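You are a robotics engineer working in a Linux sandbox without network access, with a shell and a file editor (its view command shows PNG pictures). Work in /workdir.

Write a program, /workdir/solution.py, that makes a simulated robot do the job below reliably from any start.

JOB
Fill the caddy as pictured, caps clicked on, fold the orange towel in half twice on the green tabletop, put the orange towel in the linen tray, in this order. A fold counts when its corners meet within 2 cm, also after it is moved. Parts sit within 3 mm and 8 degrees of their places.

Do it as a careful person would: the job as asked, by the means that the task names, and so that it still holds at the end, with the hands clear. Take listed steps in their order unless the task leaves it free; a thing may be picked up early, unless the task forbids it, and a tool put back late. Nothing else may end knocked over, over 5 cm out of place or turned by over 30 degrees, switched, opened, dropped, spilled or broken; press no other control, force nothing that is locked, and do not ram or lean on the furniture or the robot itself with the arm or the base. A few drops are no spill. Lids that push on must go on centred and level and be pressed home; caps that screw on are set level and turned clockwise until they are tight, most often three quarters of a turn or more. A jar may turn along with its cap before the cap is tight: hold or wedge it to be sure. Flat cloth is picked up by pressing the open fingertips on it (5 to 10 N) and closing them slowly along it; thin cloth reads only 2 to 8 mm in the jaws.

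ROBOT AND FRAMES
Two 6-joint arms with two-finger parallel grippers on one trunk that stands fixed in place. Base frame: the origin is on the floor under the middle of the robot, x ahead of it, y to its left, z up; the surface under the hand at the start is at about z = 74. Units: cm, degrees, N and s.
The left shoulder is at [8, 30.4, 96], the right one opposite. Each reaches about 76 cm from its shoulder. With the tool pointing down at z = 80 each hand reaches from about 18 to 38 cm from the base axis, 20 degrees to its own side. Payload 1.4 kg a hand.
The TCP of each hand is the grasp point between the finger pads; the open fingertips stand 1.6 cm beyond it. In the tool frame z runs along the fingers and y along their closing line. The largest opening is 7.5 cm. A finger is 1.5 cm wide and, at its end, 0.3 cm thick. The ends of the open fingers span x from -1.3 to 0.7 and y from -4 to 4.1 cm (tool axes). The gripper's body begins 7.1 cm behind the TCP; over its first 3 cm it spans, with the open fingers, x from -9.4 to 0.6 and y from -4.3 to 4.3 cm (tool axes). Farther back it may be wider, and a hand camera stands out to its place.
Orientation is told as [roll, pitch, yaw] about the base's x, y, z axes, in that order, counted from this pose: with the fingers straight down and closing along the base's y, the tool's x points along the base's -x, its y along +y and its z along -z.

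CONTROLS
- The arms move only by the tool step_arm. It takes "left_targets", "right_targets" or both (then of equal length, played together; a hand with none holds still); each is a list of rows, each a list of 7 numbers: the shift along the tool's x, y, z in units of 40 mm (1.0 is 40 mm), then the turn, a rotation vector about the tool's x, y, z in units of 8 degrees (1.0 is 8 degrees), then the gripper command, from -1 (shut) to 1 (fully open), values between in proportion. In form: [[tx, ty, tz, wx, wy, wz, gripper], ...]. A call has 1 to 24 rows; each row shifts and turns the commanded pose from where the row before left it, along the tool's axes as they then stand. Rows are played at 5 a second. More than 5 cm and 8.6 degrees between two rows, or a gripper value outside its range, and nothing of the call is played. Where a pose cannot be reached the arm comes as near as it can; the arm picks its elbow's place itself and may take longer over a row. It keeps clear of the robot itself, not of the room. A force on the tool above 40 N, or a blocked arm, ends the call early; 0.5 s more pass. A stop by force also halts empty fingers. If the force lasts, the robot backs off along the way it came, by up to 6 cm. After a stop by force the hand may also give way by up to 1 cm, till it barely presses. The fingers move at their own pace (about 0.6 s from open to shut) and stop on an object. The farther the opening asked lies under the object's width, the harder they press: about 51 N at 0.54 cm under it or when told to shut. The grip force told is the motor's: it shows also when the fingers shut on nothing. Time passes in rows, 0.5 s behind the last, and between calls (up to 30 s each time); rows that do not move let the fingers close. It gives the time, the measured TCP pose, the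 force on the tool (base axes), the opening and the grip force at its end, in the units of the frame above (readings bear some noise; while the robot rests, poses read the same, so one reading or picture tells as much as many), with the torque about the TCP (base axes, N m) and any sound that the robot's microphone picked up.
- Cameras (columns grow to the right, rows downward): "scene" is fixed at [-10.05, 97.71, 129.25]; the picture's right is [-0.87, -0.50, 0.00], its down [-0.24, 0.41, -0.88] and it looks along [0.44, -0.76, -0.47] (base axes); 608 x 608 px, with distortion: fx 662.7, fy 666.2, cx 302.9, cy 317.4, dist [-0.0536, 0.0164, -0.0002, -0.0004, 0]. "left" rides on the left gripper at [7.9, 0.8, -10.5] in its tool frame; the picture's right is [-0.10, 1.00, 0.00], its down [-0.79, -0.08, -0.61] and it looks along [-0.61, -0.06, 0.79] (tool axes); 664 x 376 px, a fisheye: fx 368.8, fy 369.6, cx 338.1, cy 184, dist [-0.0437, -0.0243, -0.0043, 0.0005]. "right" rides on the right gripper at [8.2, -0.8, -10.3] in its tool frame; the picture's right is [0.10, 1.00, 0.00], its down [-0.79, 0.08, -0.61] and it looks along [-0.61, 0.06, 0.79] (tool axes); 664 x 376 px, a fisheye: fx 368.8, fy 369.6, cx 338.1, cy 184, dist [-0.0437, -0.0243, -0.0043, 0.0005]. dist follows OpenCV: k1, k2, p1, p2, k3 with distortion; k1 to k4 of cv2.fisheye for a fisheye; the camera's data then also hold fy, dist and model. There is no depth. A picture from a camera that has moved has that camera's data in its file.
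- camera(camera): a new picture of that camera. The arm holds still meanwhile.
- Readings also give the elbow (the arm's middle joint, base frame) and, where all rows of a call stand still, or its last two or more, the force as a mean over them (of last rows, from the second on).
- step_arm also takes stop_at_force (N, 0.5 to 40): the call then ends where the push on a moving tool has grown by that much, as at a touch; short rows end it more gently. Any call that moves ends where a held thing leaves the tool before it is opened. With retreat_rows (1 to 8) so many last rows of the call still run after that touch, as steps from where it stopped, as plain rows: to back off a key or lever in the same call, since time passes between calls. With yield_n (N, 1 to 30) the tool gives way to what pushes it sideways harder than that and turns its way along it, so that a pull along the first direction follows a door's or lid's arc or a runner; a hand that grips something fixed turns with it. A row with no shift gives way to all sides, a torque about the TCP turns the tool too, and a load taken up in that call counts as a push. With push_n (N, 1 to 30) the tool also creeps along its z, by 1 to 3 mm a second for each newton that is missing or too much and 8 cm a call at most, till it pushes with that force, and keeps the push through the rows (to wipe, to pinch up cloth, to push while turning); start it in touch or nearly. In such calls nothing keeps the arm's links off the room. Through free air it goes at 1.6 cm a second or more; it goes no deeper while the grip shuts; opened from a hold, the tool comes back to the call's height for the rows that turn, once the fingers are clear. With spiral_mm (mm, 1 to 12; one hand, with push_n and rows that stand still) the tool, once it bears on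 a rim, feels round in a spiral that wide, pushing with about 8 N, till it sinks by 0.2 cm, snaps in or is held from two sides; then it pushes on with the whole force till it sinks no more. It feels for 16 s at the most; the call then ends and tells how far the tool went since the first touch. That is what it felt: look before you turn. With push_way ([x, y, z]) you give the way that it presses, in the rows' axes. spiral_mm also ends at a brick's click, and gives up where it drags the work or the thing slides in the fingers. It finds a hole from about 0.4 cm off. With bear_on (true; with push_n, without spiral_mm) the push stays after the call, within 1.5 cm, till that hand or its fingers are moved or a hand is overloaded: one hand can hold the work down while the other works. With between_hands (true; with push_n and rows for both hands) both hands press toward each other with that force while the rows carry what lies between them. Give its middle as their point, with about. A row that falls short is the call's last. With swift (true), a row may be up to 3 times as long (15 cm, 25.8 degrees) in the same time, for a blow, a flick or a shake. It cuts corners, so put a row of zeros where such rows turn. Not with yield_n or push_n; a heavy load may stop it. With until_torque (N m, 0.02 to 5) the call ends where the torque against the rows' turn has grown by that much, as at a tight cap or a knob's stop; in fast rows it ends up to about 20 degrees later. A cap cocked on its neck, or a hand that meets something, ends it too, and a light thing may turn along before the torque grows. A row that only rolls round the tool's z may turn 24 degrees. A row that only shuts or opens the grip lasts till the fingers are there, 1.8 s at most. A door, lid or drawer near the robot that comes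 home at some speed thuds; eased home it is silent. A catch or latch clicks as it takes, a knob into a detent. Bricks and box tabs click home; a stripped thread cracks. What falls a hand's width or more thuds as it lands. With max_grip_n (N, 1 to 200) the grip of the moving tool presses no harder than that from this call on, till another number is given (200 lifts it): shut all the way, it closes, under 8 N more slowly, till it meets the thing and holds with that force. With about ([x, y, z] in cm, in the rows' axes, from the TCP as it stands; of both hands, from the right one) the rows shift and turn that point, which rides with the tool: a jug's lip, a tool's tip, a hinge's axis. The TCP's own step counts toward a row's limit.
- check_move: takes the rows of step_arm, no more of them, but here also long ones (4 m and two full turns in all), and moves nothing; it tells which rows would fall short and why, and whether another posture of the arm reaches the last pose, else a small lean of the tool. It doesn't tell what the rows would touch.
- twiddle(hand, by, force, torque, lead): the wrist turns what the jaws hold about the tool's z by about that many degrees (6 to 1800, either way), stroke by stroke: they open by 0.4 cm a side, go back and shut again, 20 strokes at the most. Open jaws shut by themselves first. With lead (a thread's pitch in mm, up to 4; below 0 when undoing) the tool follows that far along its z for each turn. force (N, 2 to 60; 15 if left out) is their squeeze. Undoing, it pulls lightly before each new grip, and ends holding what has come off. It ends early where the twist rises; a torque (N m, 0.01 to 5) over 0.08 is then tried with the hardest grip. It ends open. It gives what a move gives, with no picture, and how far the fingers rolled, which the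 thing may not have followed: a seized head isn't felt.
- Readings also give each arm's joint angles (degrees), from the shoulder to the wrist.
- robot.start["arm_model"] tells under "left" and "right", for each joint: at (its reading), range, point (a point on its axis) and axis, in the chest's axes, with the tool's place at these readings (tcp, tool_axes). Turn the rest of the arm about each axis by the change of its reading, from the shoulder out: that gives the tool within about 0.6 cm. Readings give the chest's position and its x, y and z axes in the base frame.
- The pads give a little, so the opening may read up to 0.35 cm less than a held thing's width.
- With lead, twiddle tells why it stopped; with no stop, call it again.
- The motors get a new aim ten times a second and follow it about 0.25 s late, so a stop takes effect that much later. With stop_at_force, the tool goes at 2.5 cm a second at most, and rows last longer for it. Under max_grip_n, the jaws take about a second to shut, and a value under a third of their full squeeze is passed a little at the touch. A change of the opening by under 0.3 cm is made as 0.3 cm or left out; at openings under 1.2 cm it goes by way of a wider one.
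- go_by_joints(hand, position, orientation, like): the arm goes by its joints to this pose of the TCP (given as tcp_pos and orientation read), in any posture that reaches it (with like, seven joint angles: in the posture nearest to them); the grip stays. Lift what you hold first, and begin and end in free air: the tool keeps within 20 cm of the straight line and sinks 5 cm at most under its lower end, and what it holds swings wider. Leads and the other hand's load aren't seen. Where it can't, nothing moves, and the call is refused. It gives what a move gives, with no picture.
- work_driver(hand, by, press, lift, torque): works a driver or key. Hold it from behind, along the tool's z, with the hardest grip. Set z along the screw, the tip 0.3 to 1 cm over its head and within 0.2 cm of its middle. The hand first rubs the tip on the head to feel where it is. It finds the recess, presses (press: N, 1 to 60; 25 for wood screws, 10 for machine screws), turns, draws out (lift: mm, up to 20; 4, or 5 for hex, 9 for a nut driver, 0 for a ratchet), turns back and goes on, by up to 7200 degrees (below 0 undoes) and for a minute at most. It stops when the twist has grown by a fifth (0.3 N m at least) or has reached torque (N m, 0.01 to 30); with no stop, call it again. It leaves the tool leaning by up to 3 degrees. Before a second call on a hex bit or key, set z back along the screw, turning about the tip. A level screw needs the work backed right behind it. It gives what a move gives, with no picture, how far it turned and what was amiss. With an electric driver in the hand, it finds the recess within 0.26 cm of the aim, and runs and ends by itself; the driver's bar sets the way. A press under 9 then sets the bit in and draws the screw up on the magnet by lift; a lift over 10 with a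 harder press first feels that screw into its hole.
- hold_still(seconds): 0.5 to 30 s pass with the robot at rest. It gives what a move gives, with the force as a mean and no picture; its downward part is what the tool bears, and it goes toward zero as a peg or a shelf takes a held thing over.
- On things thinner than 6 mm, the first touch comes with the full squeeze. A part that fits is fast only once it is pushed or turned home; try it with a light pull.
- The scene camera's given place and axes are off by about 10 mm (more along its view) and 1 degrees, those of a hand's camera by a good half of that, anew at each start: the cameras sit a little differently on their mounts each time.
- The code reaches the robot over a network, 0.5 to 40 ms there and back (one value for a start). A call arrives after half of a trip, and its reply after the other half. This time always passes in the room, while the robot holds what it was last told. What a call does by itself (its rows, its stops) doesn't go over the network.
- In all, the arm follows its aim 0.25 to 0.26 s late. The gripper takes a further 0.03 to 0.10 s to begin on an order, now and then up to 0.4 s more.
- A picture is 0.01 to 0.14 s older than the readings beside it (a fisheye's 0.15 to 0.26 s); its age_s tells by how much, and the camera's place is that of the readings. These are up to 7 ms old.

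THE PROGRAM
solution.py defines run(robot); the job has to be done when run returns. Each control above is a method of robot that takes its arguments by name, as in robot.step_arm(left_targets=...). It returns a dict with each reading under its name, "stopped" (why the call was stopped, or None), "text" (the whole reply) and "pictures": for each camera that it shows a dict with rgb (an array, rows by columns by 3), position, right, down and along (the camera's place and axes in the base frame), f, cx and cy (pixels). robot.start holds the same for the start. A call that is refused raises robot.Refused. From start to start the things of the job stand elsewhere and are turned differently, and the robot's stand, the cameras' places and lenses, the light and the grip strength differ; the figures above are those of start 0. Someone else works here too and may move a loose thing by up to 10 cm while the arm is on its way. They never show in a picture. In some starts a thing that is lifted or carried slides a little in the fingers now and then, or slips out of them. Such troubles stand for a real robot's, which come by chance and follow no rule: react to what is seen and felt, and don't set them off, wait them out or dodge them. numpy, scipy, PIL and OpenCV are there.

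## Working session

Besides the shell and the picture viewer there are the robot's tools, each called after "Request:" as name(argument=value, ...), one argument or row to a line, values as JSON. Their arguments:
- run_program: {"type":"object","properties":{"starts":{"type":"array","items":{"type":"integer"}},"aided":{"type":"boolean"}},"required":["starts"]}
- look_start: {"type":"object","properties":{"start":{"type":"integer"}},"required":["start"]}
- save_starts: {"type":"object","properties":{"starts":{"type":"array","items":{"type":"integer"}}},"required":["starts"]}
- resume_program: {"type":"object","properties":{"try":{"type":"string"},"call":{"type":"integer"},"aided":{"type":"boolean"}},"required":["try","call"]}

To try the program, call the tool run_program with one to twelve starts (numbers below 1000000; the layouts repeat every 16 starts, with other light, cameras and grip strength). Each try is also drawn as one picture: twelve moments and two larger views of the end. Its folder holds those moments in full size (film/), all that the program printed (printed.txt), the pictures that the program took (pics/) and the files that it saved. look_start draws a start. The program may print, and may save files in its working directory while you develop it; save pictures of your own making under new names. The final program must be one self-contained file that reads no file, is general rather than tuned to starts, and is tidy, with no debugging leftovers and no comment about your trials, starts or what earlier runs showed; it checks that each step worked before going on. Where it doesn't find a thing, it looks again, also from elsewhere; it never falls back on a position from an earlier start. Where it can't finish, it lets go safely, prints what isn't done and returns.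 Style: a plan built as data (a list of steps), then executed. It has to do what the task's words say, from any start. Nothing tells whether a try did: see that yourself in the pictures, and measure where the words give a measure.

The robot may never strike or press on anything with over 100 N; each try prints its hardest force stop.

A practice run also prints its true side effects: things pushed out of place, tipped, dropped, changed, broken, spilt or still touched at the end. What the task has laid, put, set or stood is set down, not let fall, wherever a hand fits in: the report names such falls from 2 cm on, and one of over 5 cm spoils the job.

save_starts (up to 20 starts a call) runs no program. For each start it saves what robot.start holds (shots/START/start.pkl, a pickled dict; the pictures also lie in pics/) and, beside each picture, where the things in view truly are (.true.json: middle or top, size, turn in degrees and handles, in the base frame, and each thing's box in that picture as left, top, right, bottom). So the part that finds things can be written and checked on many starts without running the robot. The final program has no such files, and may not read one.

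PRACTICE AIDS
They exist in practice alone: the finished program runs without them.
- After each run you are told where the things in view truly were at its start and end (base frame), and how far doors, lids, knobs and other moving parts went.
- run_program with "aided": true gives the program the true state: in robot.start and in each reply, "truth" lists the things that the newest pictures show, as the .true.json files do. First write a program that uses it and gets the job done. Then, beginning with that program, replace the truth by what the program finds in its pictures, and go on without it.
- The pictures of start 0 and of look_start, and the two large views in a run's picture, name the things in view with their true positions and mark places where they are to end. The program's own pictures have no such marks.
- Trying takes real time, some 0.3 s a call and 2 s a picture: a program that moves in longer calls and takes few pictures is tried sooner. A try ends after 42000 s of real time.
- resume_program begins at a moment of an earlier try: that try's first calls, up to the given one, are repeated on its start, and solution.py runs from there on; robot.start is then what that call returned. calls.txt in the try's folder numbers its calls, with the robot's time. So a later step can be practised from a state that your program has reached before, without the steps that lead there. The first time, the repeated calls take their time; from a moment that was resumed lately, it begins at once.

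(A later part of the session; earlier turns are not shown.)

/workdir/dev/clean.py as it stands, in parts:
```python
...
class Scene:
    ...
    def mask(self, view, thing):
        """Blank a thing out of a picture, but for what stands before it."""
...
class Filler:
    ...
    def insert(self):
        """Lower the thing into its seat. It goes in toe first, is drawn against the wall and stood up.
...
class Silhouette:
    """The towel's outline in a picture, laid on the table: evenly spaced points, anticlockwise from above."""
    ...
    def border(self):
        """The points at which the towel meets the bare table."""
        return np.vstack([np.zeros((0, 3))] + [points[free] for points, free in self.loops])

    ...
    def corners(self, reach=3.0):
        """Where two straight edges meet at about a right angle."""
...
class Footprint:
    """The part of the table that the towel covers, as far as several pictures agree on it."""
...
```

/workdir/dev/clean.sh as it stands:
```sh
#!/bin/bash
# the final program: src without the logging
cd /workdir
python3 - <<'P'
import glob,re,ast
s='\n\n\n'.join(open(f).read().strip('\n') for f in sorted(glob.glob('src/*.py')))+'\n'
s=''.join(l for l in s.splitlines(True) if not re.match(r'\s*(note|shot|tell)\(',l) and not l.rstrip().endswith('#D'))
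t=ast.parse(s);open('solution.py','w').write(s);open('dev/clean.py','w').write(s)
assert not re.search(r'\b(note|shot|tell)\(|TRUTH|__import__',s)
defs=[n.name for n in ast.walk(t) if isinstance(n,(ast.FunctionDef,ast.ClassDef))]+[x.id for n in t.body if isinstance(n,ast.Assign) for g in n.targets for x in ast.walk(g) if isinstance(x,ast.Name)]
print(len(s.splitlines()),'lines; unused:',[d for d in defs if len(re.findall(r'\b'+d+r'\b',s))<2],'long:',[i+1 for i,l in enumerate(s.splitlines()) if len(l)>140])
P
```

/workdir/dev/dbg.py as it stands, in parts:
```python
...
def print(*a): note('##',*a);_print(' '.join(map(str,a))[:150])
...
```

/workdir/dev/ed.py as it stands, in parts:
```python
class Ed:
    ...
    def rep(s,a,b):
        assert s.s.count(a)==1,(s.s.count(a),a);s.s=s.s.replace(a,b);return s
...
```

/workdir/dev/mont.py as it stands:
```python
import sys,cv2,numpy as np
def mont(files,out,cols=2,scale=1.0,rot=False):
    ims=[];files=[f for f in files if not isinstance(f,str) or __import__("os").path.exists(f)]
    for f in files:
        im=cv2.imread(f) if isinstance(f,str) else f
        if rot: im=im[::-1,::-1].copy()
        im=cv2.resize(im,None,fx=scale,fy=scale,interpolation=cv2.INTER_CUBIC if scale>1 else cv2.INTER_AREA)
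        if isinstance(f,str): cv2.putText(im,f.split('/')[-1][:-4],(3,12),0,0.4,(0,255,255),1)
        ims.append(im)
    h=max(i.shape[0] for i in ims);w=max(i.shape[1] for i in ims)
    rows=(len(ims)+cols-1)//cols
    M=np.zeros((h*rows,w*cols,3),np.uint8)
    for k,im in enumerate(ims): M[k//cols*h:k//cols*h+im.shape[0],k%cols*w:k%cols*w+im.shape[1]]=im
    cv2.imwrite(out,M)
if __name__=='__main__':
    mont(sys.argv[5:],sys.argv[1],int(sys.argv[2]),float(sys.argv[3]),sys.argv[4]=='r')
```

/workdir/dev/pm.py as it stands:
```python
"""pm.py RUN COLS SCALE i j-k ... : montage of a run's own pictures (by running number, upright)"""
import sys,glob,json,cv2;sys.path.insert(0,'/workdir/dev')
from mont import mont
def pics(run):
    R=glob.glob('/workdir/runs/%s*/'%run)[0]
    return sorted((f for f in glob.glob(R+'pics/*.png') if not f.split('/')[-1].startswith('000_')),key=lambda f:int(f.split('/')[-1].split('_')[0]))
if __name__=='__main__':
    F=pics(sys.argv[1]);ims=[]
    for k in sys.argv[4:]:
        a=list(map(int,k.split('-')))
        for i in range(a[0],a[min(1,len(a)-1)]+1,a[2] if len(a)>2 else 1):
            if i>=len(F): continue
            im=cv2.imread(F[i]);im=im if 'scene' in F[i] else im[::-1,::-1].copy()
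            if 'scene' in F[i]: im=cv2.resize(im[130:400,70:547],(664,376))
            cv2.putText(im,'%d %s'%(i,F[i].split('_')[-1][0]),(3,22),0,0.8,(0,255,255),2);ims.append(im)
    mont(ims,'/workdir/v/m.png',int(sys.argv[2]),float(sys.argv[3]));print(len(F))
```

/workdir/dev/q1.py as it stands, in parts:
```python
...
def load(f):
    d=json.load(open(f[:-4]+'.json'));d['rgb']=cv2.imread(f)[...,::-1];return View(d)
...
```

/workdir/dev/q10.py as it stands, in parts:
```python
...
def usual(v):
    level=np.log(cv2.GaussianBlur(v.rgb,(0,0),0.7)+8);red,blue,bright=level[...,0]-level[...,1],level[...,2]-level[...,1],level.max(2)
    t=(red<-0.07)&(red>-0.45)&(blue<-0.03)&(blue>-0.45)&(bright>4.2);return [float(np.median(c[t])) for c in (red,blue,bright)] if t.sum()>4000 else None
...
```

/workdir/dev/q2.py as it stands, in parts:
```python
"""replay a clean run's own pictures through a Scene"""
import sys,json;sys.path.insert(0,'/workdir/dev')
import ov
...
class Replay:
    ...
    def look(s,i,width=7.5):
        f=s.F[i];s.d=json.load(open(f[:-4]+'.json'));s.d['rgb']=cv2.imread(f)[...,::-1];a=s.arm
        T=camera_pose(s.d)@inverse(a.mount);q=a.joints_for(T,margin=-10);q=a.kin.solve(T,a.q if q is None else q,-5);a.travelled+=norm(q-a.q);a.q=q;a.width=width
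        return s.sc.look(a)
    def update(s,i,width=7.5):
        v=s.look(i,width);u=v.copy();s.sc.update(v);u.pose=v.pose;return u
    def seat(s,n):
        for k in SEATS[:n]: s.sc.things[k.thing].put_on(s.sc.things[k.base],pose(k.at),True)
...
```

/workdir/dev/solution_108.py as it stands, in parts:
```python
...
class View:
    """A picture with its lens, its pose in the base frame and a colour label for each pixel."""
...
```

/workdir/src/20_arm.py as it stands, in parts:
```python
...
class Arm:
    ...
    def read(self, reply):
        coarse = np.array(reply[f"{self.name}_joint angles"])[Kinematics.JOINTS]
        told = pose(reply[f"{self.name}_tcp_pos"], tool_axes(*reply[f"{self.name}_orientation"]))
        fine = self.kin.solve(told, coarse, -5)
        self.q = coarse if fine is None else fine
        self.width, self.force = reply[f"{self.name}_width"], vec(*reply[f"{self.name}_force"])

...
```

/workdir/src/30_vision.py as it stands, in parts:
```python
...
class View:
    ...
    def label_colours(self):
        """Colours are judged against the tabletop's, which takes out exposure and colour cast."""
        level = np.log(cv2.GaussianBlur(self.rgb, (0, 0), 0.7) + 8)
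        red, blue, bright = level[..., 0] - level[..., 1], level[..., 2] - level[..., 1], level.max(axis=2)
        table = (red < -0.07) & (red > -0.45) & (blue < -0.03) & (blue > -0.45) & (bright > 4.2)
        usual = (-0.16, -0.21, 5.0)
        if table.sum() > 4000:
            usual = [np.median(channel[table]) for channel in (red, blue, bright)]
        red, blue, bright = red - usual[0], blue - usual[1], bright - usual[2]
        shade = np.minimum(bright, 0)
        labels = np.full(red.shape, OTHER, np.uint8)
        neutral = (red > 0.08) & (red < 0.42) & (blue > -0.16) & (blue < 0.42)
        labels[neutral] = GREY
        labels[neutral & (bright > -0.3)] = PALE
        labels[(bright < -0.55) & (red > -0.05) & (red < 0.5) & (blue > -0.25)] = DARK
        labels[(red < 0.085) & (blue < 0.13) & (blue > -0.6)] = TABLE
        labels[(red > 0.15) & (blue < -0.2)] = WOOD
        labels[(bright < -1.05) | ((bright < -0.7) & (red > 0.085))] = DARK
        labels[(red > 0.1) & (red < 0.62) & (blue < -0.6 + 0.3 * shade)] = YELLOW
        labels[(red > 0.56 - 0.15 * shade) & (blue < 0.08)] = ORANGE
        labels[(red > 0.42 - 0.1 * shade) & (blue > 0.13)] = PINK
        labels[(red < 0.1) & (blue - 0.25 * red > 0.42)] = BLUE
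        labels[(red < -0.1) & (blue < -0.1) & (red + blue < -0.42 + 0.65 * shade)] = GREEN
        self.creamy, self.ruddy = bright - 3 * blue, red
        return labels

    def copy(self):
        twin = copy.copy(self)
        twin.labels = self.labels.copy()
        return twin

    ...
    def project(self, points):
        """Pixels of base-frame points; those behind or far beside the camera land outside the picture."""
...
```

```bash
cd /workdir && cat > /tmp/e.py <<'P'
import sys;sys.path.insert(0,'/workdir/dev')
from ed import Ed
with Ed('src/30_vision.py') as e:
    e.rep('''        """Colours are judged against the tabletop's, which takes out exposure and colour cast."""
''','''        """Colours are judged against the tabletop's, which takes out exposure and colour cast.

        In an overexposed picture, the towel's red and the tabletop's green are made good where they are clipped.
        """
''')
    e.rep('''        shade = np.minimum(bright, 0)
''','''        if usual[2] > 5.3:
            clipped = level > math.log(256)
            red[clipped[..., 0] & (red > 0.29) & (blue < -0.15) & (blue > -1.3)] = 0.75
            washed = clipped[..., 1] & (red + usual[0] < -0.012) & (blue + usual[1] < -0.012)
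            red[washed] = blue[washed] = 0.0
        shade = np.minimum(bright, 0)
''')
P
python3 /tmp/e.py; cat > dev/q11.py <<'P'
import sys;sys.path.insert(0,'/workdir/dev')
from q2 import *
PAL=np.array([(255,0,255),(120,170,120),(255,80,0),(0,160,0),(180,105,255),(0,120,255),(0,255,255),(40,90,140),(240,240,240),(140,140,140),(30,30,30),(90,0,90)],np.uint8)
R=Replay('108_start149');sc=R.sc;ims=[];seen=[]
for i in (0,1,2): R.update(i)
R.seat(10)
for i in range(120,130):
    R.arm=R.rig.left if 'left' in R.F[i] else R.rig.right
    v=R.look(i);s=Silhouette(v);seen.append(s);sc.update(v.copy())
    im=PAL[v.labels].copy()
    for p in s.border(): cv2.circle(im,tuple(np.rint(v.project(p)).astype(int)),1,(0,0,0),-1)
    print(i,int(s.mask.sum()),sc.tray.found,sc.tray.spot,[(c.point[:2].round(1).tolist(),round(float(c.flaw),2)) for c in s.corners() if c.flaw<1])
    if i>123: ims.append(im[::-1,::-1].copy())
f=Footprint(seen);print(f.area,f.middle);mont(ims,'/workdir/v/m.png',3,0.8)
P
python3 dev/q11.py; sed -n '/def check_on_table/,$p' src/80_towel.py | head -130
```

```text
    def check_on_table(self):
        stack = self.find_folded(LENGTH / 2)
        end = self.inspect_end(stack @ pose((0, LENGTH / 4, 0), turn_z(90)), 3.4)
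        self.inspect_corners(self.left, apply(end.frame, (0, BREADTH / 4 - end.breadth, 1.6)), self.yaw_at(end.frame))

    # ---- into the tray

    def find_tray(self):
        arm, tray = self.right, self.scene.tray
        for turn in (0, 40, -40):
            middle = tray.pose()[:3, 3] if tray.found else vec(46, -45, TABLE_Z)
            self.rig.travel(arm, vantage(self.scene, arm, middle, 94.0, -10, facing(arm, middle) + turn), 93.0, WIDEST)
            if self.scene.find(self.scene.look(arm), tray, 14.0):
                return on_table(*tray.spot[:2], wrap(tray.spot[2] + 45, 180) - 45)
        raise Trouble("the tray is not to be found")

    def wall_grips(self, places):
        """The hand's poses on a long wall of the tray, for as many of the tray's places in a row as one grip will reach."""
        ways = ((hand_at(apply(T, (0, side * TRAY_WALL, 2.0)), bearing(T[:3, 0]), 0, pitch) for T in places)
                for side in (1, -1) for pitch in range(0, -41, -5))
        return max((list(itertools.takewhile(lambda T: self.right.reaches(T, shifted(T, 4 * UP)), way)) for way in ways), key=len)

    def slide_tray(self, goal):
        """Take the tray by a long wall and slide it to a place. Returns where it then is."""
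        arm = self.right
        for _ in range(5):
            tray = self.find_tray()
            note("tray", tray[:2, 3], bearing(tray[:3, 0]), goal[:2, 3], bearing(goal[:3, 0]), TRUTH.get("linen tray", {}).get("centre"))
            gap = difference(goal, tray)
            if norm(gap[:3]) < 1.5 and abs(gap[5]) < 0.07:
                return tray
            places = [blend(tray, goal, share) for share in np.linspace(0, 1, 1 + steps_between(tray, goal, 1.2))]
            way = self.wall_grips(places)
            if len(way) < 2:
                break
            self.rig.travel(arm, way[0], 86.0, 3.5)
            self.rig.set_jaws([arm], 0.0, rest=4, max_grip_n=20)
            note("tray wall", arm.width, len(way), len(places))
            self.rig.play({arm: arm.along([shifted(T, 0.2 * UP) for T in way])}, rest=2)
            reached = places[len(way) - 1]
            self.scene.forget(self.scene.tray, (*reached[:2, 3], bearing(reached[:3, 0])), 0.5, 3.0)
            self.rig.set_jaws([arm], 2.0, rest=3)
            self.rig.rise(arm, 86.0)
        raise Trouble("the tray does not move")

    def make_room(self):
        """Slide the tray away to the right if it is near the towel's way."""
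        tray = self.find_tray()
        self.tray_was = tray if self.tray_was is None else self.tray_was
        if TRAY[0].gap(apply(inverse(tray), self.needed())).min() < 5:
            room, wall = self.scene.room(self.scene.tray), apply(self.tray_was, lattice((-12, 12), (-TRAY_WALL,) * 2, (0, 0), 3))
            shift = next((far for far in (9, 7, 5) if np.median(room(wall - (0, far, 0))) > 0), 3)
            self.slide_tray(shifted(self.tray_was, (0, -shift, 0)))
            self.view(self.right, apply(self.tray_was, (0, TRAY_WALL, 0)), 0, 96.0)
            self.find_benches()

    def put_back(self):
        if self.tray_was is not None:
            self.slide_tray(self.tray_was)

    def put_in_tray(self):
        """Turn the tray's end to the towel and draw the towel in over the rim, so that it never hangs and its layers stay put."""
        arm = self.right
        spine = self.find_folded(LENGTH / 2) @ pose((0, -LENGTH / 4, 0), turn_z(-90))
        tray = self.slide_tray(spine @ pose((22, 0, 0)))
        for depth in SPINE_DEPTHS:
            if self.hands.holds(arm):
                self.hands.let_go({arm: Pinch(tip_of(arm), spine[:3, 0], 6.0, self.yaw_at(spine), 0, 2)})
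                tell("regrip")
            spine = self.take_middle_of(spine, 3.4, depth)
            if arm.width < FOUR_LAYERS:
                break
        tell("spine")
        self.carry([{arm: self.astride(tray, out - depth, height)} for out, height in INTO_TRAY], 1.0, rest=1)
        self.hands.let_go({arm: Pinch(apply(tray, (INTO_TRAY[-1][0] - depth, 0, 2.4)), tray[:3, 0], 5.5, self.yaw_at(tray), 0, 2)})
        shot("in tray")
        self.middle = tray[:3, 3]
        self.scene.tray.colours |= 1 << ORANGE

    def take_out(self, tray):
        """Lift the towel out of the tray by its top layer, and put it back on the table."""
        arm = self.right
        pinch = Pinch(apply(tray, (-8, 0, 2.6)), tray[:3, 0], WIDEST, self.yaw_at(tray), 0, 0)
        self.rig.travel(arm, shifted(Hands.pinching(pinch, WIDEST), 3 * UP), 86.0, WIDEST)
        if not self.hands.pinch(arm, pinch):
            raise Trouble("the fingers missed the towel")
        tips = [apply(tray, (-8, 0, 30)), *apply(self.folding, OUT_OF_TRAY)]
        self.middle = level(tips[-2])
        self.hands.steer({arm: [hand_at(tip, facing(arm, tip)) for tip in tips]}, 2.0, rest=2)
        self.release(arm)
        shot("taken out")

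    def check_in_tray(self):
        """See that the towel lies inside the tray and is still folded. If not, take it out to fold it anew."""
        tray = self.find_tray()
        lying = apply(inverse(tray), Footprint([self.view(self.right, tray[:3, 3], 0, 96.0)]).points)
        note("lying", lying.min(axis=0), lying.max(axis=0))
        try:
            if (np.abs(lying[:, :2]) < (17.5, 12.5)).all(axis=1).mean() < 0.95:
                raise Undone("the towel hangs over the tray's rim")
            self.inspect_corners(self.right, apply(tray, (-13, 6.9, 2)), self.yaw_at(tray))
        except Undone:
            self.take_out(tray)
            raise
Traceback (most recent call last):
  File "/workdir/dev/q11.py", line 4, in <module>
    R=Replay('108_start149');sc=R.sc;ims=[];seen=[]
  File "/workdir/dev/q2.py", line 9, in __init__
    s.F=pics(run);s.start=pickle.load(open('/workdir/shots/%s/start.pkl'%run.split('start')[1],'rb'));s.rig=Rig(s);s.sc=Scene(s.rig);s.arm=s.rig.left
                                      ~~~~^^^^^^^^^^^^^^^^^^^^^^^^^^^^^^^^^^^^^^^^^^^^^^^^^^^^^^^^^^
FileNotFoundError: [Errno 2] No such file or directory: '/workdir/shots/149/start.pkl'
```

View /workdir/v/m.png

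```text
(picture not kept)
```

Request:
save_starts(
  starts=[149],
)

```text
shots/149: start.pkl, pics/000_scene.true.json, pics/000_right.true.json, pics/000_left.true.json
```

```bash
cd /workdir && cat > dev/q12.py <<'P'
"""how many labels does the overexposure rule change in earlier runs?"""
import sys,json,importlib.util;sys.path.insert(0,'/workdir/dev')
from ov import *
import solution_108 as old
from q10 import usual
n=0
for run,cam in (('096_start126','right'),('088_start72','right'),('099_start127','right'),('090_start92','left'),('108_start149','left'),('099_start121','right')):
    ch=[]
    for f in sorted(glob.glob('/workdir/runs/%s/pics/*%s.png'%(run,cam)))[::2]:
        d=json.load(open(f[:-4]+'.json'));d['rgb']=cv2.imread(f)[...,::-1];a,b=View(d),old.View(d);ch.append(int((a.labels!=b.labels).sum()))
    print(run,cam,len(ch),sorted(ch)[::-1][:8])
P
python3 dev/q12.py & python3 dev/q11.py; wait
```

```text
096_start126 right 33 [10796, 9492, 536, 417, 119, 49, 0, 0]
088_start72 right 80 [4413, 3478, 1415, 808, 787, 713, 541, 483]
099_start127 right 32 [587, 0, 0, 0, 0, 0, 0, 0]
090_start92 left 81 [0, 0, 0, 0, 0, 0, 0, 0]
108_start149 left 60 [0, 0, 0, 0, 0, 0, 0, 0]
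099_start121 right 66 [0, 0, 0, 0, 0, 0, 0, 0]
120 6855 False [0. 0. 0.] []
121 26687 False [0. 0. 0.] [([56.2, -24.4], 0.87)]
122 15972 False [0. 0. 0.] [([40.2, -6.1], 0.9), ([58.4, -23.8], 0.97)]
123 3342 False [0. 0. 0.] [([40.3, -6.0], 0.86)]
124 27647 False [0. 0. 0.] [([51.5, -17.2], 0.77), ([59.8, -16.0], 0.95), ([42.4, 10.3], 0.55)]
125 34320 False [0. 0. 0.] [([62.8, -11.9], 0.93), ([42.4, 9.5], 0.51)]
126 12748 True [ 39.05 -38.1   -0.9 ] [([44.0, 10.4], 0.71)]
127 9008 True [ 38.76 -38.25  -1.67] [([54.3, 5.8], 0.88), ([40.3, 8.6], 0.85)]
128 15594 True [ 38.49 -38.21  -1.95] []
129 24419 True [ 38.48 -38.28  -2.39] [([50.6, -19.9], 0.77), ([58.8, -19.0], 0.83), ([41.2, 7.3], 0.65)]
289.75 [50.64 -6.25 74.  ]
```

View /workdir/v/m.png

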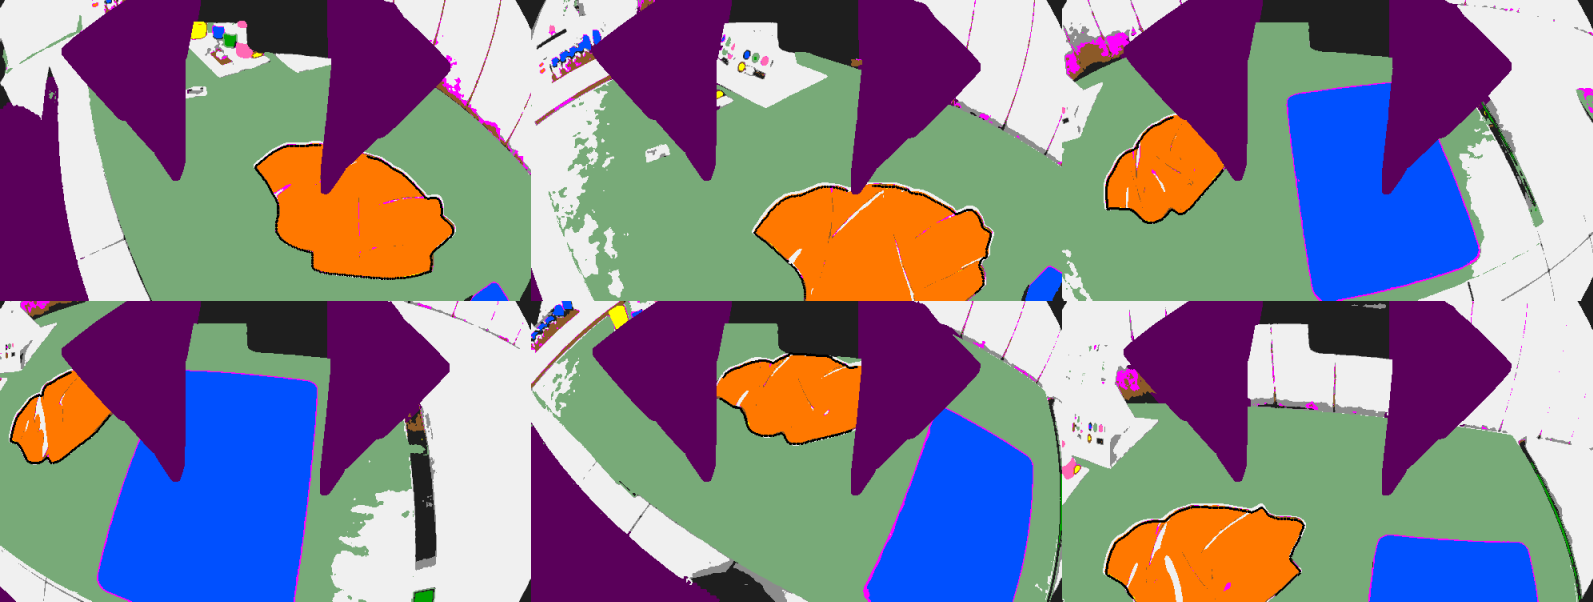

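```bash
cd /workdir && sed -i 's/(red > 0.29) & (blue < -0.15) & (blue > -1.3)/(red > 0.26) \& (blue < -0.12) \& (blue > -1.3)/' src/30_vision.py && python3 dev/q11.py | tail -3 && dev/clean.sh && cp solution.py dev/solution_109.py && diff dev/solution_108.py solution.py
```

```text
128 15595 True [ 38.49 -38.21  -1.95] []
129 24419 True [ 38.48 -38.28  -2.39] [([50.6, -19.9], 0.77), ([58.8, -19.0], 0.83), ([41.2, 7.3], 0.65)]
289.75 [50.64 -6.25 74.  ]
2911 lines; unused: [] long: []
515c515,518
<         """Colours are judged against the tabletop's, which takes out exposure and colour cast."""
---
>         """Colours are judged against the tabletop's, which takes out exposure and colour cast.
> 
>         In an overexposed picture, the towel's red and the tabletop's green are made good where they are clipped.
>         """
522a526,530
>         if usual[2] > 5.3:
>             clipped = level > math.log(256)
>             red[clipped[..., 0] & (red > 0.26) & (blue < -0.12) & (blue > -1.3)] = 0.75
>             washed = clipped[..., 1] & (red + usual[0] < -0.012) & (blue + usual[1] < -0.012)
>             red[washed] = blue[washed] = 0.0
```

Request:
run_program(
  starts=[153,154],
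)

```text
start 153: the program ran to its end; ended at 1005 s after 573 calls; force stops 0; side effects: none; picture: runs/110_start153/film.png
truly, at the start (base frame, cm): shampoo bottle middle [40.2, 43.4, 79.1], turned 6.0 degrees; shower gel bottle middle [48.3, 29.9, 79.1], turned -89.0 degrees; conditioner bottle middle [35.6, 6.2, 79.1], turned -2.0 degrees; tooth mug middle [32.8, 23.6, 77.5], turned -169.0 degrees; guest soap middle [33.2, 34.1, 75.1], turned 139.0 degrees; small nail brush middle [60.2, 13.9, 75.2], turned -20.0 degrees; shower coin middle [41.5, 9.9, 75.8], turned -120.0 degrees; blue bottle cap middle [33.8, 46.8, 75.0], turned -160.0 degrees; green bottle cap middle [60.0, 48.8, 75.0], turned 14.0 degrees; pink bottle cap middle [41.3, 49.5, 75.0], turned -52.0 degrees; orange towel middle [52.8, -15.2, 76.1], its own corners [[53.4, -9.5, 74.2], [59.2, -24.7, 74.3], [51.0, -27.8, 75.4], [49.1, -2.6, 74.3]], 25% lying open; green tabletop top [62.0, -6.0, 74.0], turned 90.0 degrees; kit basket top [53.7, -43.5, 74.4], turned -77.0 degrees; token holder middle [41.6, 9.8, 74.7], turned -120.0 degrees
truly, at the end (base frame, cm): shampoo bottle middle [63.1, 38.7, 79.9], turned -6.0 degrees; shower gel bottle middle [63.2, 32.6, 79.9], turned -90.0 degrees; conditioner bottle middle [63.3, 26.3, 79.9], turned 19.0 degrees; tooth mug middle [56.8, 39.3, 78.3], turned -144.0 degrees; guest soap middle [56.7, 33.2, 75.9], turned 90.0 degrees; small nail brush middle [56.8, 26.4, 76.1], turned 90.0 degrees; shower coin middle [63.4, 21.9, 76.1], turned -89.0 degrees; blue bottle cap middle [63.1, 38.7, 84.9], turned -180.0 degrees; green bottle cap middle [63.2, 32.6, 84.9], turned 2.0 degrees; pink bottle cap middle [63.3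, 26.3, 84.9], turned -71.0 degrees; orange towel middle [53.2, -43.8, 75.6], its own corners [[39.8, -40.2, 75.5], [39.6, -39.6, 75.9], [40.9, -39.1, 76.5], [40.2, -40.0, 74.9]], 27% lying open; green tabletop top [62.0, -6.0, 74.0], turned 90.0 degrees; kit basket top [53.5, -43.7, 74.4], turned -78.0 degrees; linen tray middle [53.5, -43.7, 76.2], turned -78.0 degrees; shower caddy middle [59.9, 31.5, 75.7], turned -89.0 degrees; token holder middle [41.2, 10.2, 74.7], turned -120.0 degrees
All done.

start 154: the program ran to its end; ended at 848 s after 496 calls; force stops 0; side effects: none; picture: runs/110_start154/film.png
truly, at the start (base frame, cm): shampoo bottle middle [43.5, 15.9, 79.1], turned 150.0 degrees; shower gel bottle middle [36.1, 39.2, 79.1], turned -68.0 degrees; conditioner bottle middle [34.0, 21.7, 79.1], turned -30.0 degrees; tooth mug middle [47.8, 49.6, 77.5], turned -149.0 degrees; guest soap middle [46.0, 39.0, 75.1], turned -144.0 degrees; small nail brush middle [35.3, 49.8, 75.2], turned 8.0 degrees; shower coin middle [34.3, 15.4, 75.8], turned -91.0 degrees; blue bottle cap middle [47.1, 59.6, 75.0], turned -149.0 degrees; green bottle cap middle [44.7, 29.3, 75.0], turned -167.0 degrees; pink bottle cap middle [43.6, 9.5, 75.0], turned -108.0 degrees; orange towel middle [48.4, -9.9, 76.1], its own corners [[48.3, -4.1, 74.2], [55.8, -18.5, 74.3], [48.0, -22.5, 75.4], [42.1, 5.3, 74.3]], 26% lying open; green tabletop top [62.0, -1.0, 74.0], turned 90.0 degrees; kit basket top [56.4, -45.9, 74.4], turned -81.0 degrees; token holder middle [34.5, 15.4, 74.7], turned -91.0 degrees
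truly, at the end (base frame, cm): shampoo bottle middle [63.2, 43.7, 79.9], turned 172.0 degrees; shower gel bottle middle [63.1, 37.5, 79.9], turned -69.0 degrees; conditioner bottle middle [63.3, 31.4, 79.9], turned -19.0 degrees; tooth mug middle [56.8, 44.3, 78.3], turned -159.0 degrees; guest soap middle [56.7, 38.2, 75.9], turned -89.0 degrees; small nail brush middle [56.7, 31.5, 76.0], turned 90.0 degrees; shower coin middle [63.4, 26.9, 76.1], turned -91.0 degrees; blue bottle cap middle [63.2, 43.7, 84.9], turned -162.0 degrees; green bottle cap middle [63.1, 37.5, 84.9], turned -156.0 degrees; pink bottle cap middle [63.3, 31.4, 84.9], turned -28.0 degrees; orange towel middle [56.1, -45.4, 75.6], its own corners [[43.0, -40.4, 75.4], [42.8, -40.2, 76.1], [44.2, -39.8, 76.5], [43.7, -40.1, 74.8]], 26% lying open; green tabletop top [62.0, -1.0, 74.0], turned 90.0 degrees; kit basket top [56.0, -45.9, 74.4], turned -82.0 degrees; linen tray middle [56.0, -45.9, 76.2], turned -82.0 degrees; token holder middle [34.2, 15.7, 74.7], turned -92.0 degrees; shower caddy middle [59.9, 36.5, 75.7], turned -90.0 degrees
All done.
```

```bash
cd /workdir && cmp solution.py dev/solution_109.py && cat >> solution.py <<'P'


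import time as _time
_run = run


class _Cut(BaseException):
    pass


class _Limited:
    def __init__(self, robot):
        self.robot, self.start, self.began, self.calls = robot, robot.start, _time.time(), 0

    def __getattr__(self, name):
        self.calls += name in ("step_arm", "camera")
        if _time.time() - self.began > 55 * 60 or self.calls > 950:
            raise _Cut
        return getattr(self.robot, name)


def run(robot):
    try:
        _run(_Limited(robot))
    except _Cut:
        print("TEST: cut off by the time limit")
P
python3 -c "compile(open('solution.py').read(),'s','exec')"; grep -n "robot\b" src/20_arm.py | head -20
```

```text
20:    """One arm's joints as the robot describes them."""
239:    """Moves the robot."""
241:    def __init__(self, robot):
242:        self.robot, self.heard, self.time = robot, "", 0.0
243:        self.arms = self.left, self.right = [Arm(name, robot.start) for name in HANDS]
261:                reply = self.robot.go_by_joints(hand=arm.name, position=T[:3, 3].tolist(),
264:            except self.robot.Refused:
275:            reply = self.robot.step_arm(**{f"{arm.name}_targets": rows[arm][first:first + 24] for arm in rows}, **options)
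```

```bash
cd /workdir && sed -i 's/> 55 \* 60/> 44 * 60/' solution.py && tail -16 solution.py | head -5
```

```text
class _Limited:
    def __init__(self, robot):
        self.robot, self.start, self.began, self.calls = robot, robot.start, _time.time(), 0

    def __getattr__(self, name):
```

Request:
run_program(
  starts=[149,139],
)

```text
start 149: the program ran to its end; ended at 1222 s after 667 calls; force stops 0; side effects: kit towel is still touched; picture: runs/111_start149/film.png
truly, at the start (base frame, cm): shampoo bottle middle [40.8, 48.7, 79.1], turned -102.0 degrees; shower gel bottle middle [39.7, 38.6, 79.1], turned -61.0 degrees; conditioner bottle middle [42.8, 18.5, 79.1], turned 176.0 degrees; tooth mug middle [32.6, 51.9, 77.5], turned 15.0 degrees; guest soap middle [33.6, 62.7, 75.1], turned -150.0 degrees; small nail brush middle [26.9, 22.4, 75.2], turned -50.0 degrees; shower coin middle [42.4, 28.9, 75.8], turned -113.0 degrees; blue bottle cap middle [49.3, 56.6, 75.0], turned 50.0 degrees; green bottle cap middle [35.4, 31.1, 75.0], turned 165.0 degrees; pink bottle cap middle [29.6, 39.9, 75.0], turned 172.0 degrees; orange towel middle [50.1, -6.4, 76.1], its own corners [[49.3, -0.8, 74.2], [58.5, -14.3, 74.3], [51.1, -19.2, 75.3], [43.6, 4.9, 74.3]], 26% lying open; green tabletop top [57.0, 4.0, 74.0], turned 90.0 degrees; kit basket top [39.9, -37.8, 74.4], turned -92.0 degrees; token holder middle [42.6, 28.8, 74.7], turned -113.0 degrees
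truly, at the end (base frame, cm): shampoo bottle middle [58.2, 48.7, 79.9], turned -103.0 degrees; shower gel bottle middle [58.3, 42.5, 79.9], turned -60.0 degrees; conditioner bottle middle [58.3, 36.3, 79.9], turned -166.0 degrees; tooth mug middle [51.9, 49.3, 78.3], turned 4.0 degrees; guest soap middle [51.8, 43.3, 75.9], turned 90.0 degrees; small nail brush middle [51.8, 36.4, 76.1], turned 89.0 degrees; shower coin middle [58.3, 31.9, 76.1], turned -90.0 degrees; blue bottle cap middle [58.2, 48.7, 84.9], turned 68.0 degrees; green bottle cap middle [58.3, 42.5, 84.9], turned 174.0 degrees; pink bottle cap middle [58.3, 36.3, 84.9], turned 132.0 degrees; orange towel middle [22.7, -7.0, 97.9], its own corners [[20.8, 20.1, 104.0], [23.9, -23.3, 102.1], [22.5, -30.7, 91.5], [20.7, 5.2, 81.4]], 19% lying open; green tabletop top [57.0, 4.0, 74.0], turned 90.0 degrees; kit basket top [39.7, -46.8, 74.4], turned -92.0 degrees; linen tray middle [39.7, -46.8, 76.2], turned -92.0 degrees
brush: it does not show where it was
see that it lies folded: the towel's edges do not meet
spread the towel: the towel does not show
TEST: cut off by the time limit

start 139: the program ran to its end; ended at 1114 s after 641 calls; force stops 0; side effects: none; picture: runs/111_start139/film.png
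truly, at the start (base frame, cm): shampoo bottle middle [29.7, 26.1, 79.1], turned -4.0 degrees; shower gel bottle middle [32.7, 52.2, 79.1], turned -79.0 degrees; conditioner bottle middle [52.4, 46.7, 79.1], turned 102.0 degrees; tooth mug middle [40.4, 32.0, 77.5], turned 98.0 degrees; guest soap middle [35.5, 42.6, 75.1], turned 121.0 degrees; small nail brush middle [43.9, 22.9, 75.2], turned -88.0 degrees; shower coin middle [52.4, 10.1, 75.8], turned -71.0 degrees; blue bottle cap middle [59.1, 8.7, 75.0], turned -83.0 degrees; green bottle cap middle [45.1, 10.2, 75.0], turned -35.0 degrees; pink bottle cap middle [31.9, 33.2, 75.0], turned -118.0 degrees; orange towel middle [47.4, -17.3, 76.1], its own corners [[45.8, -11.8, 74.2], [56.9, -23.9, 74.3], [50.2, -29.9, 75.2], [38.7, -7.2, 74.3]], 26% lying open; green tabletop top [62.0, -6.0, 74.0], turned 90.0 degrees; kit basket top [51.8, -49.9, 74.4], turned -101.0 degrees; token holder middle [52.6, 10.1, 74.7], turned -71.0 degrees
truly, at the end (base frame, cm): shampoo bottle middle [63.2, 38.8, 79.9], turned 55.0 degrees; shower gel bottle middle [63.2, 32.6, 79.9], turned -100.0 degrees; conditioner bottle middle [63.2, 26.3, 79.9], turned 95.0 degrees; tooth mug middle [56.8, 39.3, 78.3], turned 110.0 degrees; guest soap middle [56.7, 33.2, 75.9], turned -89.0 degrees; small nail brush middle [56.8, 26.5, 76.1], turned -90.0 degrees; shower coin middle [63.4, 21.8, 76.1], turned -90.0 degrees; blue bottle cap middle [63.2, 38.8, 84.9], turned -63.0 degrees; green bottle cap middle [63.2, 32.6, 84.9], turned -16.0 degrees; pink bottle cap middle [63.2, 26.3, 84.9], turned -159.0 degrees; orange towel middle [50.8, -48.9, 75.6], its own corners [[40.8, -39.0, 75.6], [40.9, -38.9, 76.2], [42.1, -39.1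, 76.7], [41.4, -38.8, 75.1]], 26% lying open; green tabletop top [62.0, -6.0, 74.0], turned 90.0 degrees; kit basket top [50.9, -50.1, 74.4], turned -103.0 degrees; linen tray middle [50.9, -50.1, 76.2], turned -103.0 degrees; shower caddy middle [59.9, 31.5, 75.7], turned -89.0 degrees
coin: the fingers missed it
All done.
```

```bash
cd /workdir && cp dev/solution_109.py solution.py && tail -5 solution.py
```

```text
def run(robot):
    rig = Rig(robot)
    left_over = execute(plan(rig), rig)
    print("Not done: " + "; ".join(left_over) if left_over else "All done.")
```

```bash
cd /workdir && cmp solution.py dev/solution_109.py && echo same; grep -nE "open\(|pickle|imread|imwrite|truth|TEST|_Limited" solution.py; sed -n 1,30p solution.py; sed -n '/    def inspect_corners/,/^    def [a-z_]*(self[^,]/p' src/80_towel.py | head -30; N=$(python3 -c "
import sys;sys.path.insert(0,'dev')
from pm import pics;print(len(pics('111_start149')))"); python3 dev/pm.py 111_start149 5 0.55 $((N-25))-$((N-1)); for s in 145 146 147 148; do echo "== $s"; cat runs/101_start$s/printed.txt; done
```

```text
same
162:    STRAIGHTEST = 19.0
167:        self.limits[2, 0] = self.STRAIGHTEST
283:        return q if inside and q[2] >= Kinematics.STRAIGHTEST + 4 * margin else None
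"""Fills the caddy, folds the towel in half twice and lays it in the linen tray. The plan stands at the end of the file."""

import copy
import functools
import itertools
import math
from collections import namedtuple

import cv2
import numpy as np
from scipy import ndimage
from scipy.optimize import lsq_linear
from scipy.spatial import ConvexHull
from scipy.spatial.distance import cdist
from scipy.spatial.transform import Rotation

TABLE_Z = 74.0
UP = np.array([0.0, 0.0, 1.0])
HANDS = ("left", "right")
TOOL_DOWN = np.diag([-1.0, 1.0, -1.0])


class Trouble(Exception):
    """A step did not work out."""


class Stopped(Trouble):
    """The robot ended a move early."""


    def inspect_corners(self, arm, corner, yaw):
        """Look at the four corners from straight above, and see that they meet. The yaw is the way to the open side."""
        guess, gaps = pose(corner, turn_z(yaw)), []
        turns = [tool_axes(0, 21 - 2.5 * back, way) for back in (0, 4) for way in (-90, -120, -60, 90, -105, 60, -75, 120)]
        ray = vec(-math.sin(math.radians(21)), 0, math.cos(math.radians(21)))
        places = (pose(apply(guess, (-0.5, -0.5, 0)) - R @ (21.5 * ray + arm.mount[:3, 3]), R) for R in turns)
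        self.hands.stand_by(self.hands.other(arm))
        for place in itertools.islice((T for T in places if arm.reaches(T) and clearance(self.scene, T, WIDEST) > 1.5), 2):
            self.rig.travel(arm, place, 88.0, WIDEST)
            gaps.append(Stack(self.scene.look(arm), guess).gap())
            note("stack", arm.name, 0, guess[:2, 3], round(yaw, 1), tool_angles(place[:3, :3]), gaps)
        if not gaps:
            raise Trouble("the hand finds no place to look at the corners from")
        self.judge(min(gaps) - MEETING)

    def check_on_table(self):
184
== 145
see that its corners meet: the towel's edges do not meet
see that it lies folded: the towel's edges do not meet
see that it lies folded: the towel's edges do not meet
spread the towel: the right hand gets no hold of the towel
spread the towel: the right hand gets no hold of the towel
All done.
== 146
All done.
== 147
brush: the arm did not follow
see that its corners meet: the towel's edges do not meet
spread the towel: the towel does not show
All done.
== 148
soap: stopped in row 19 (left hand): the held thing left the tool; the commanded pose is now the measured one
seat the soap: the soap is not to be found
seat the soap: the soap is not to be found
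see that it lies folded: the towel's edges do not meet
spread the towel: the towel does not show
spread the towel: the right hand gets no hold of the towel
see that it lies folded: the towel's edges do not meet
spread the towel: the towel does not show
see that it lies folded: the towel's edges do not meet
spread the towel: the right hand gets no hold of the towel
see that its corners meet: the towel's edges do not meet
fold the towel once: the towel's corners do not lie flat
Not done: seat the soap
```

View /workdir/v/m.png

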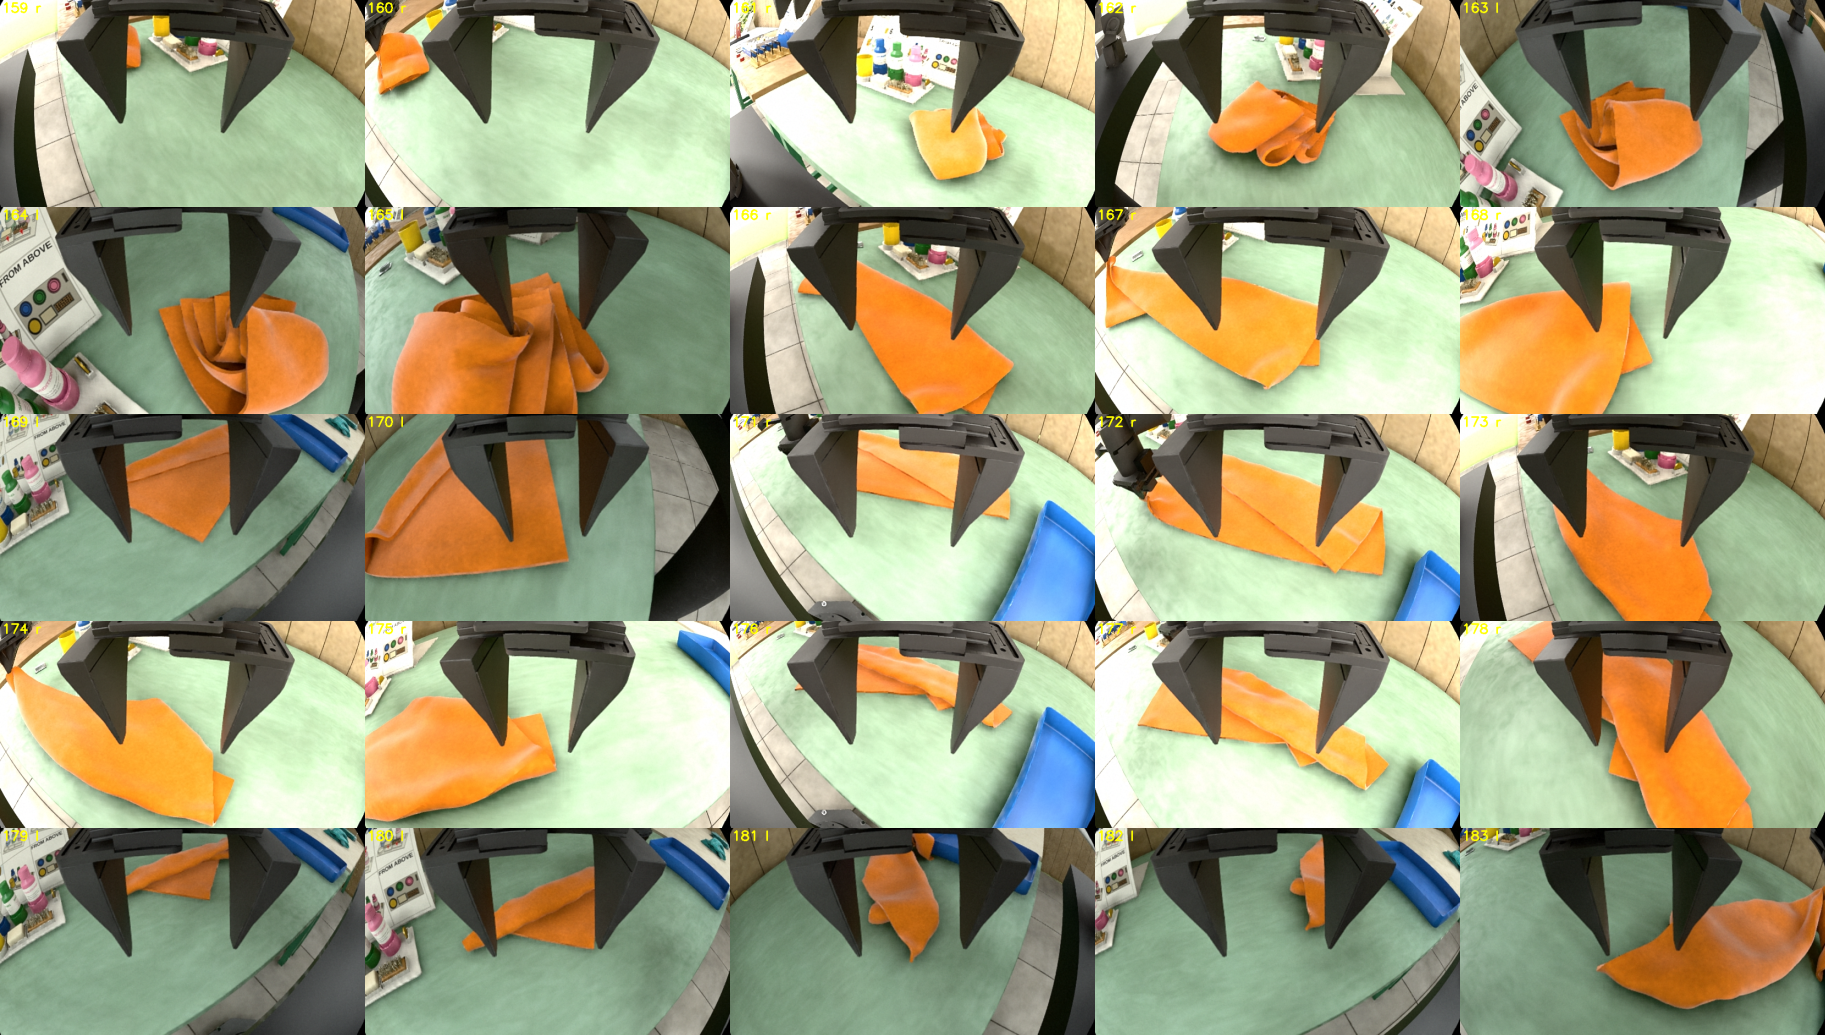

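```bash
cd /workdir && python3 dev/pm.py 111_start149 3 0.9 153-158
```

```text
184
```

View /workdir/v/m.png

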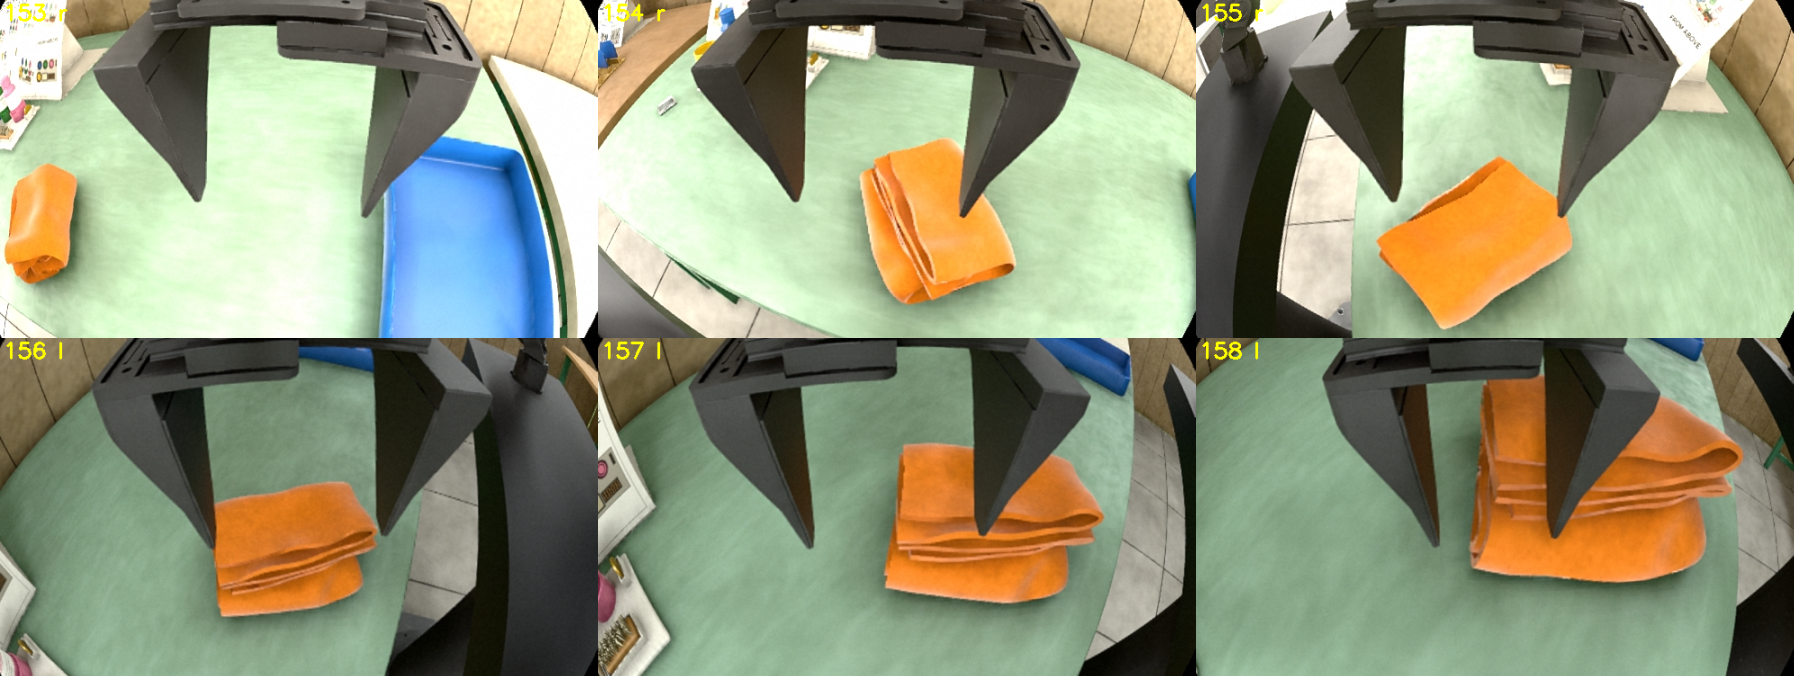

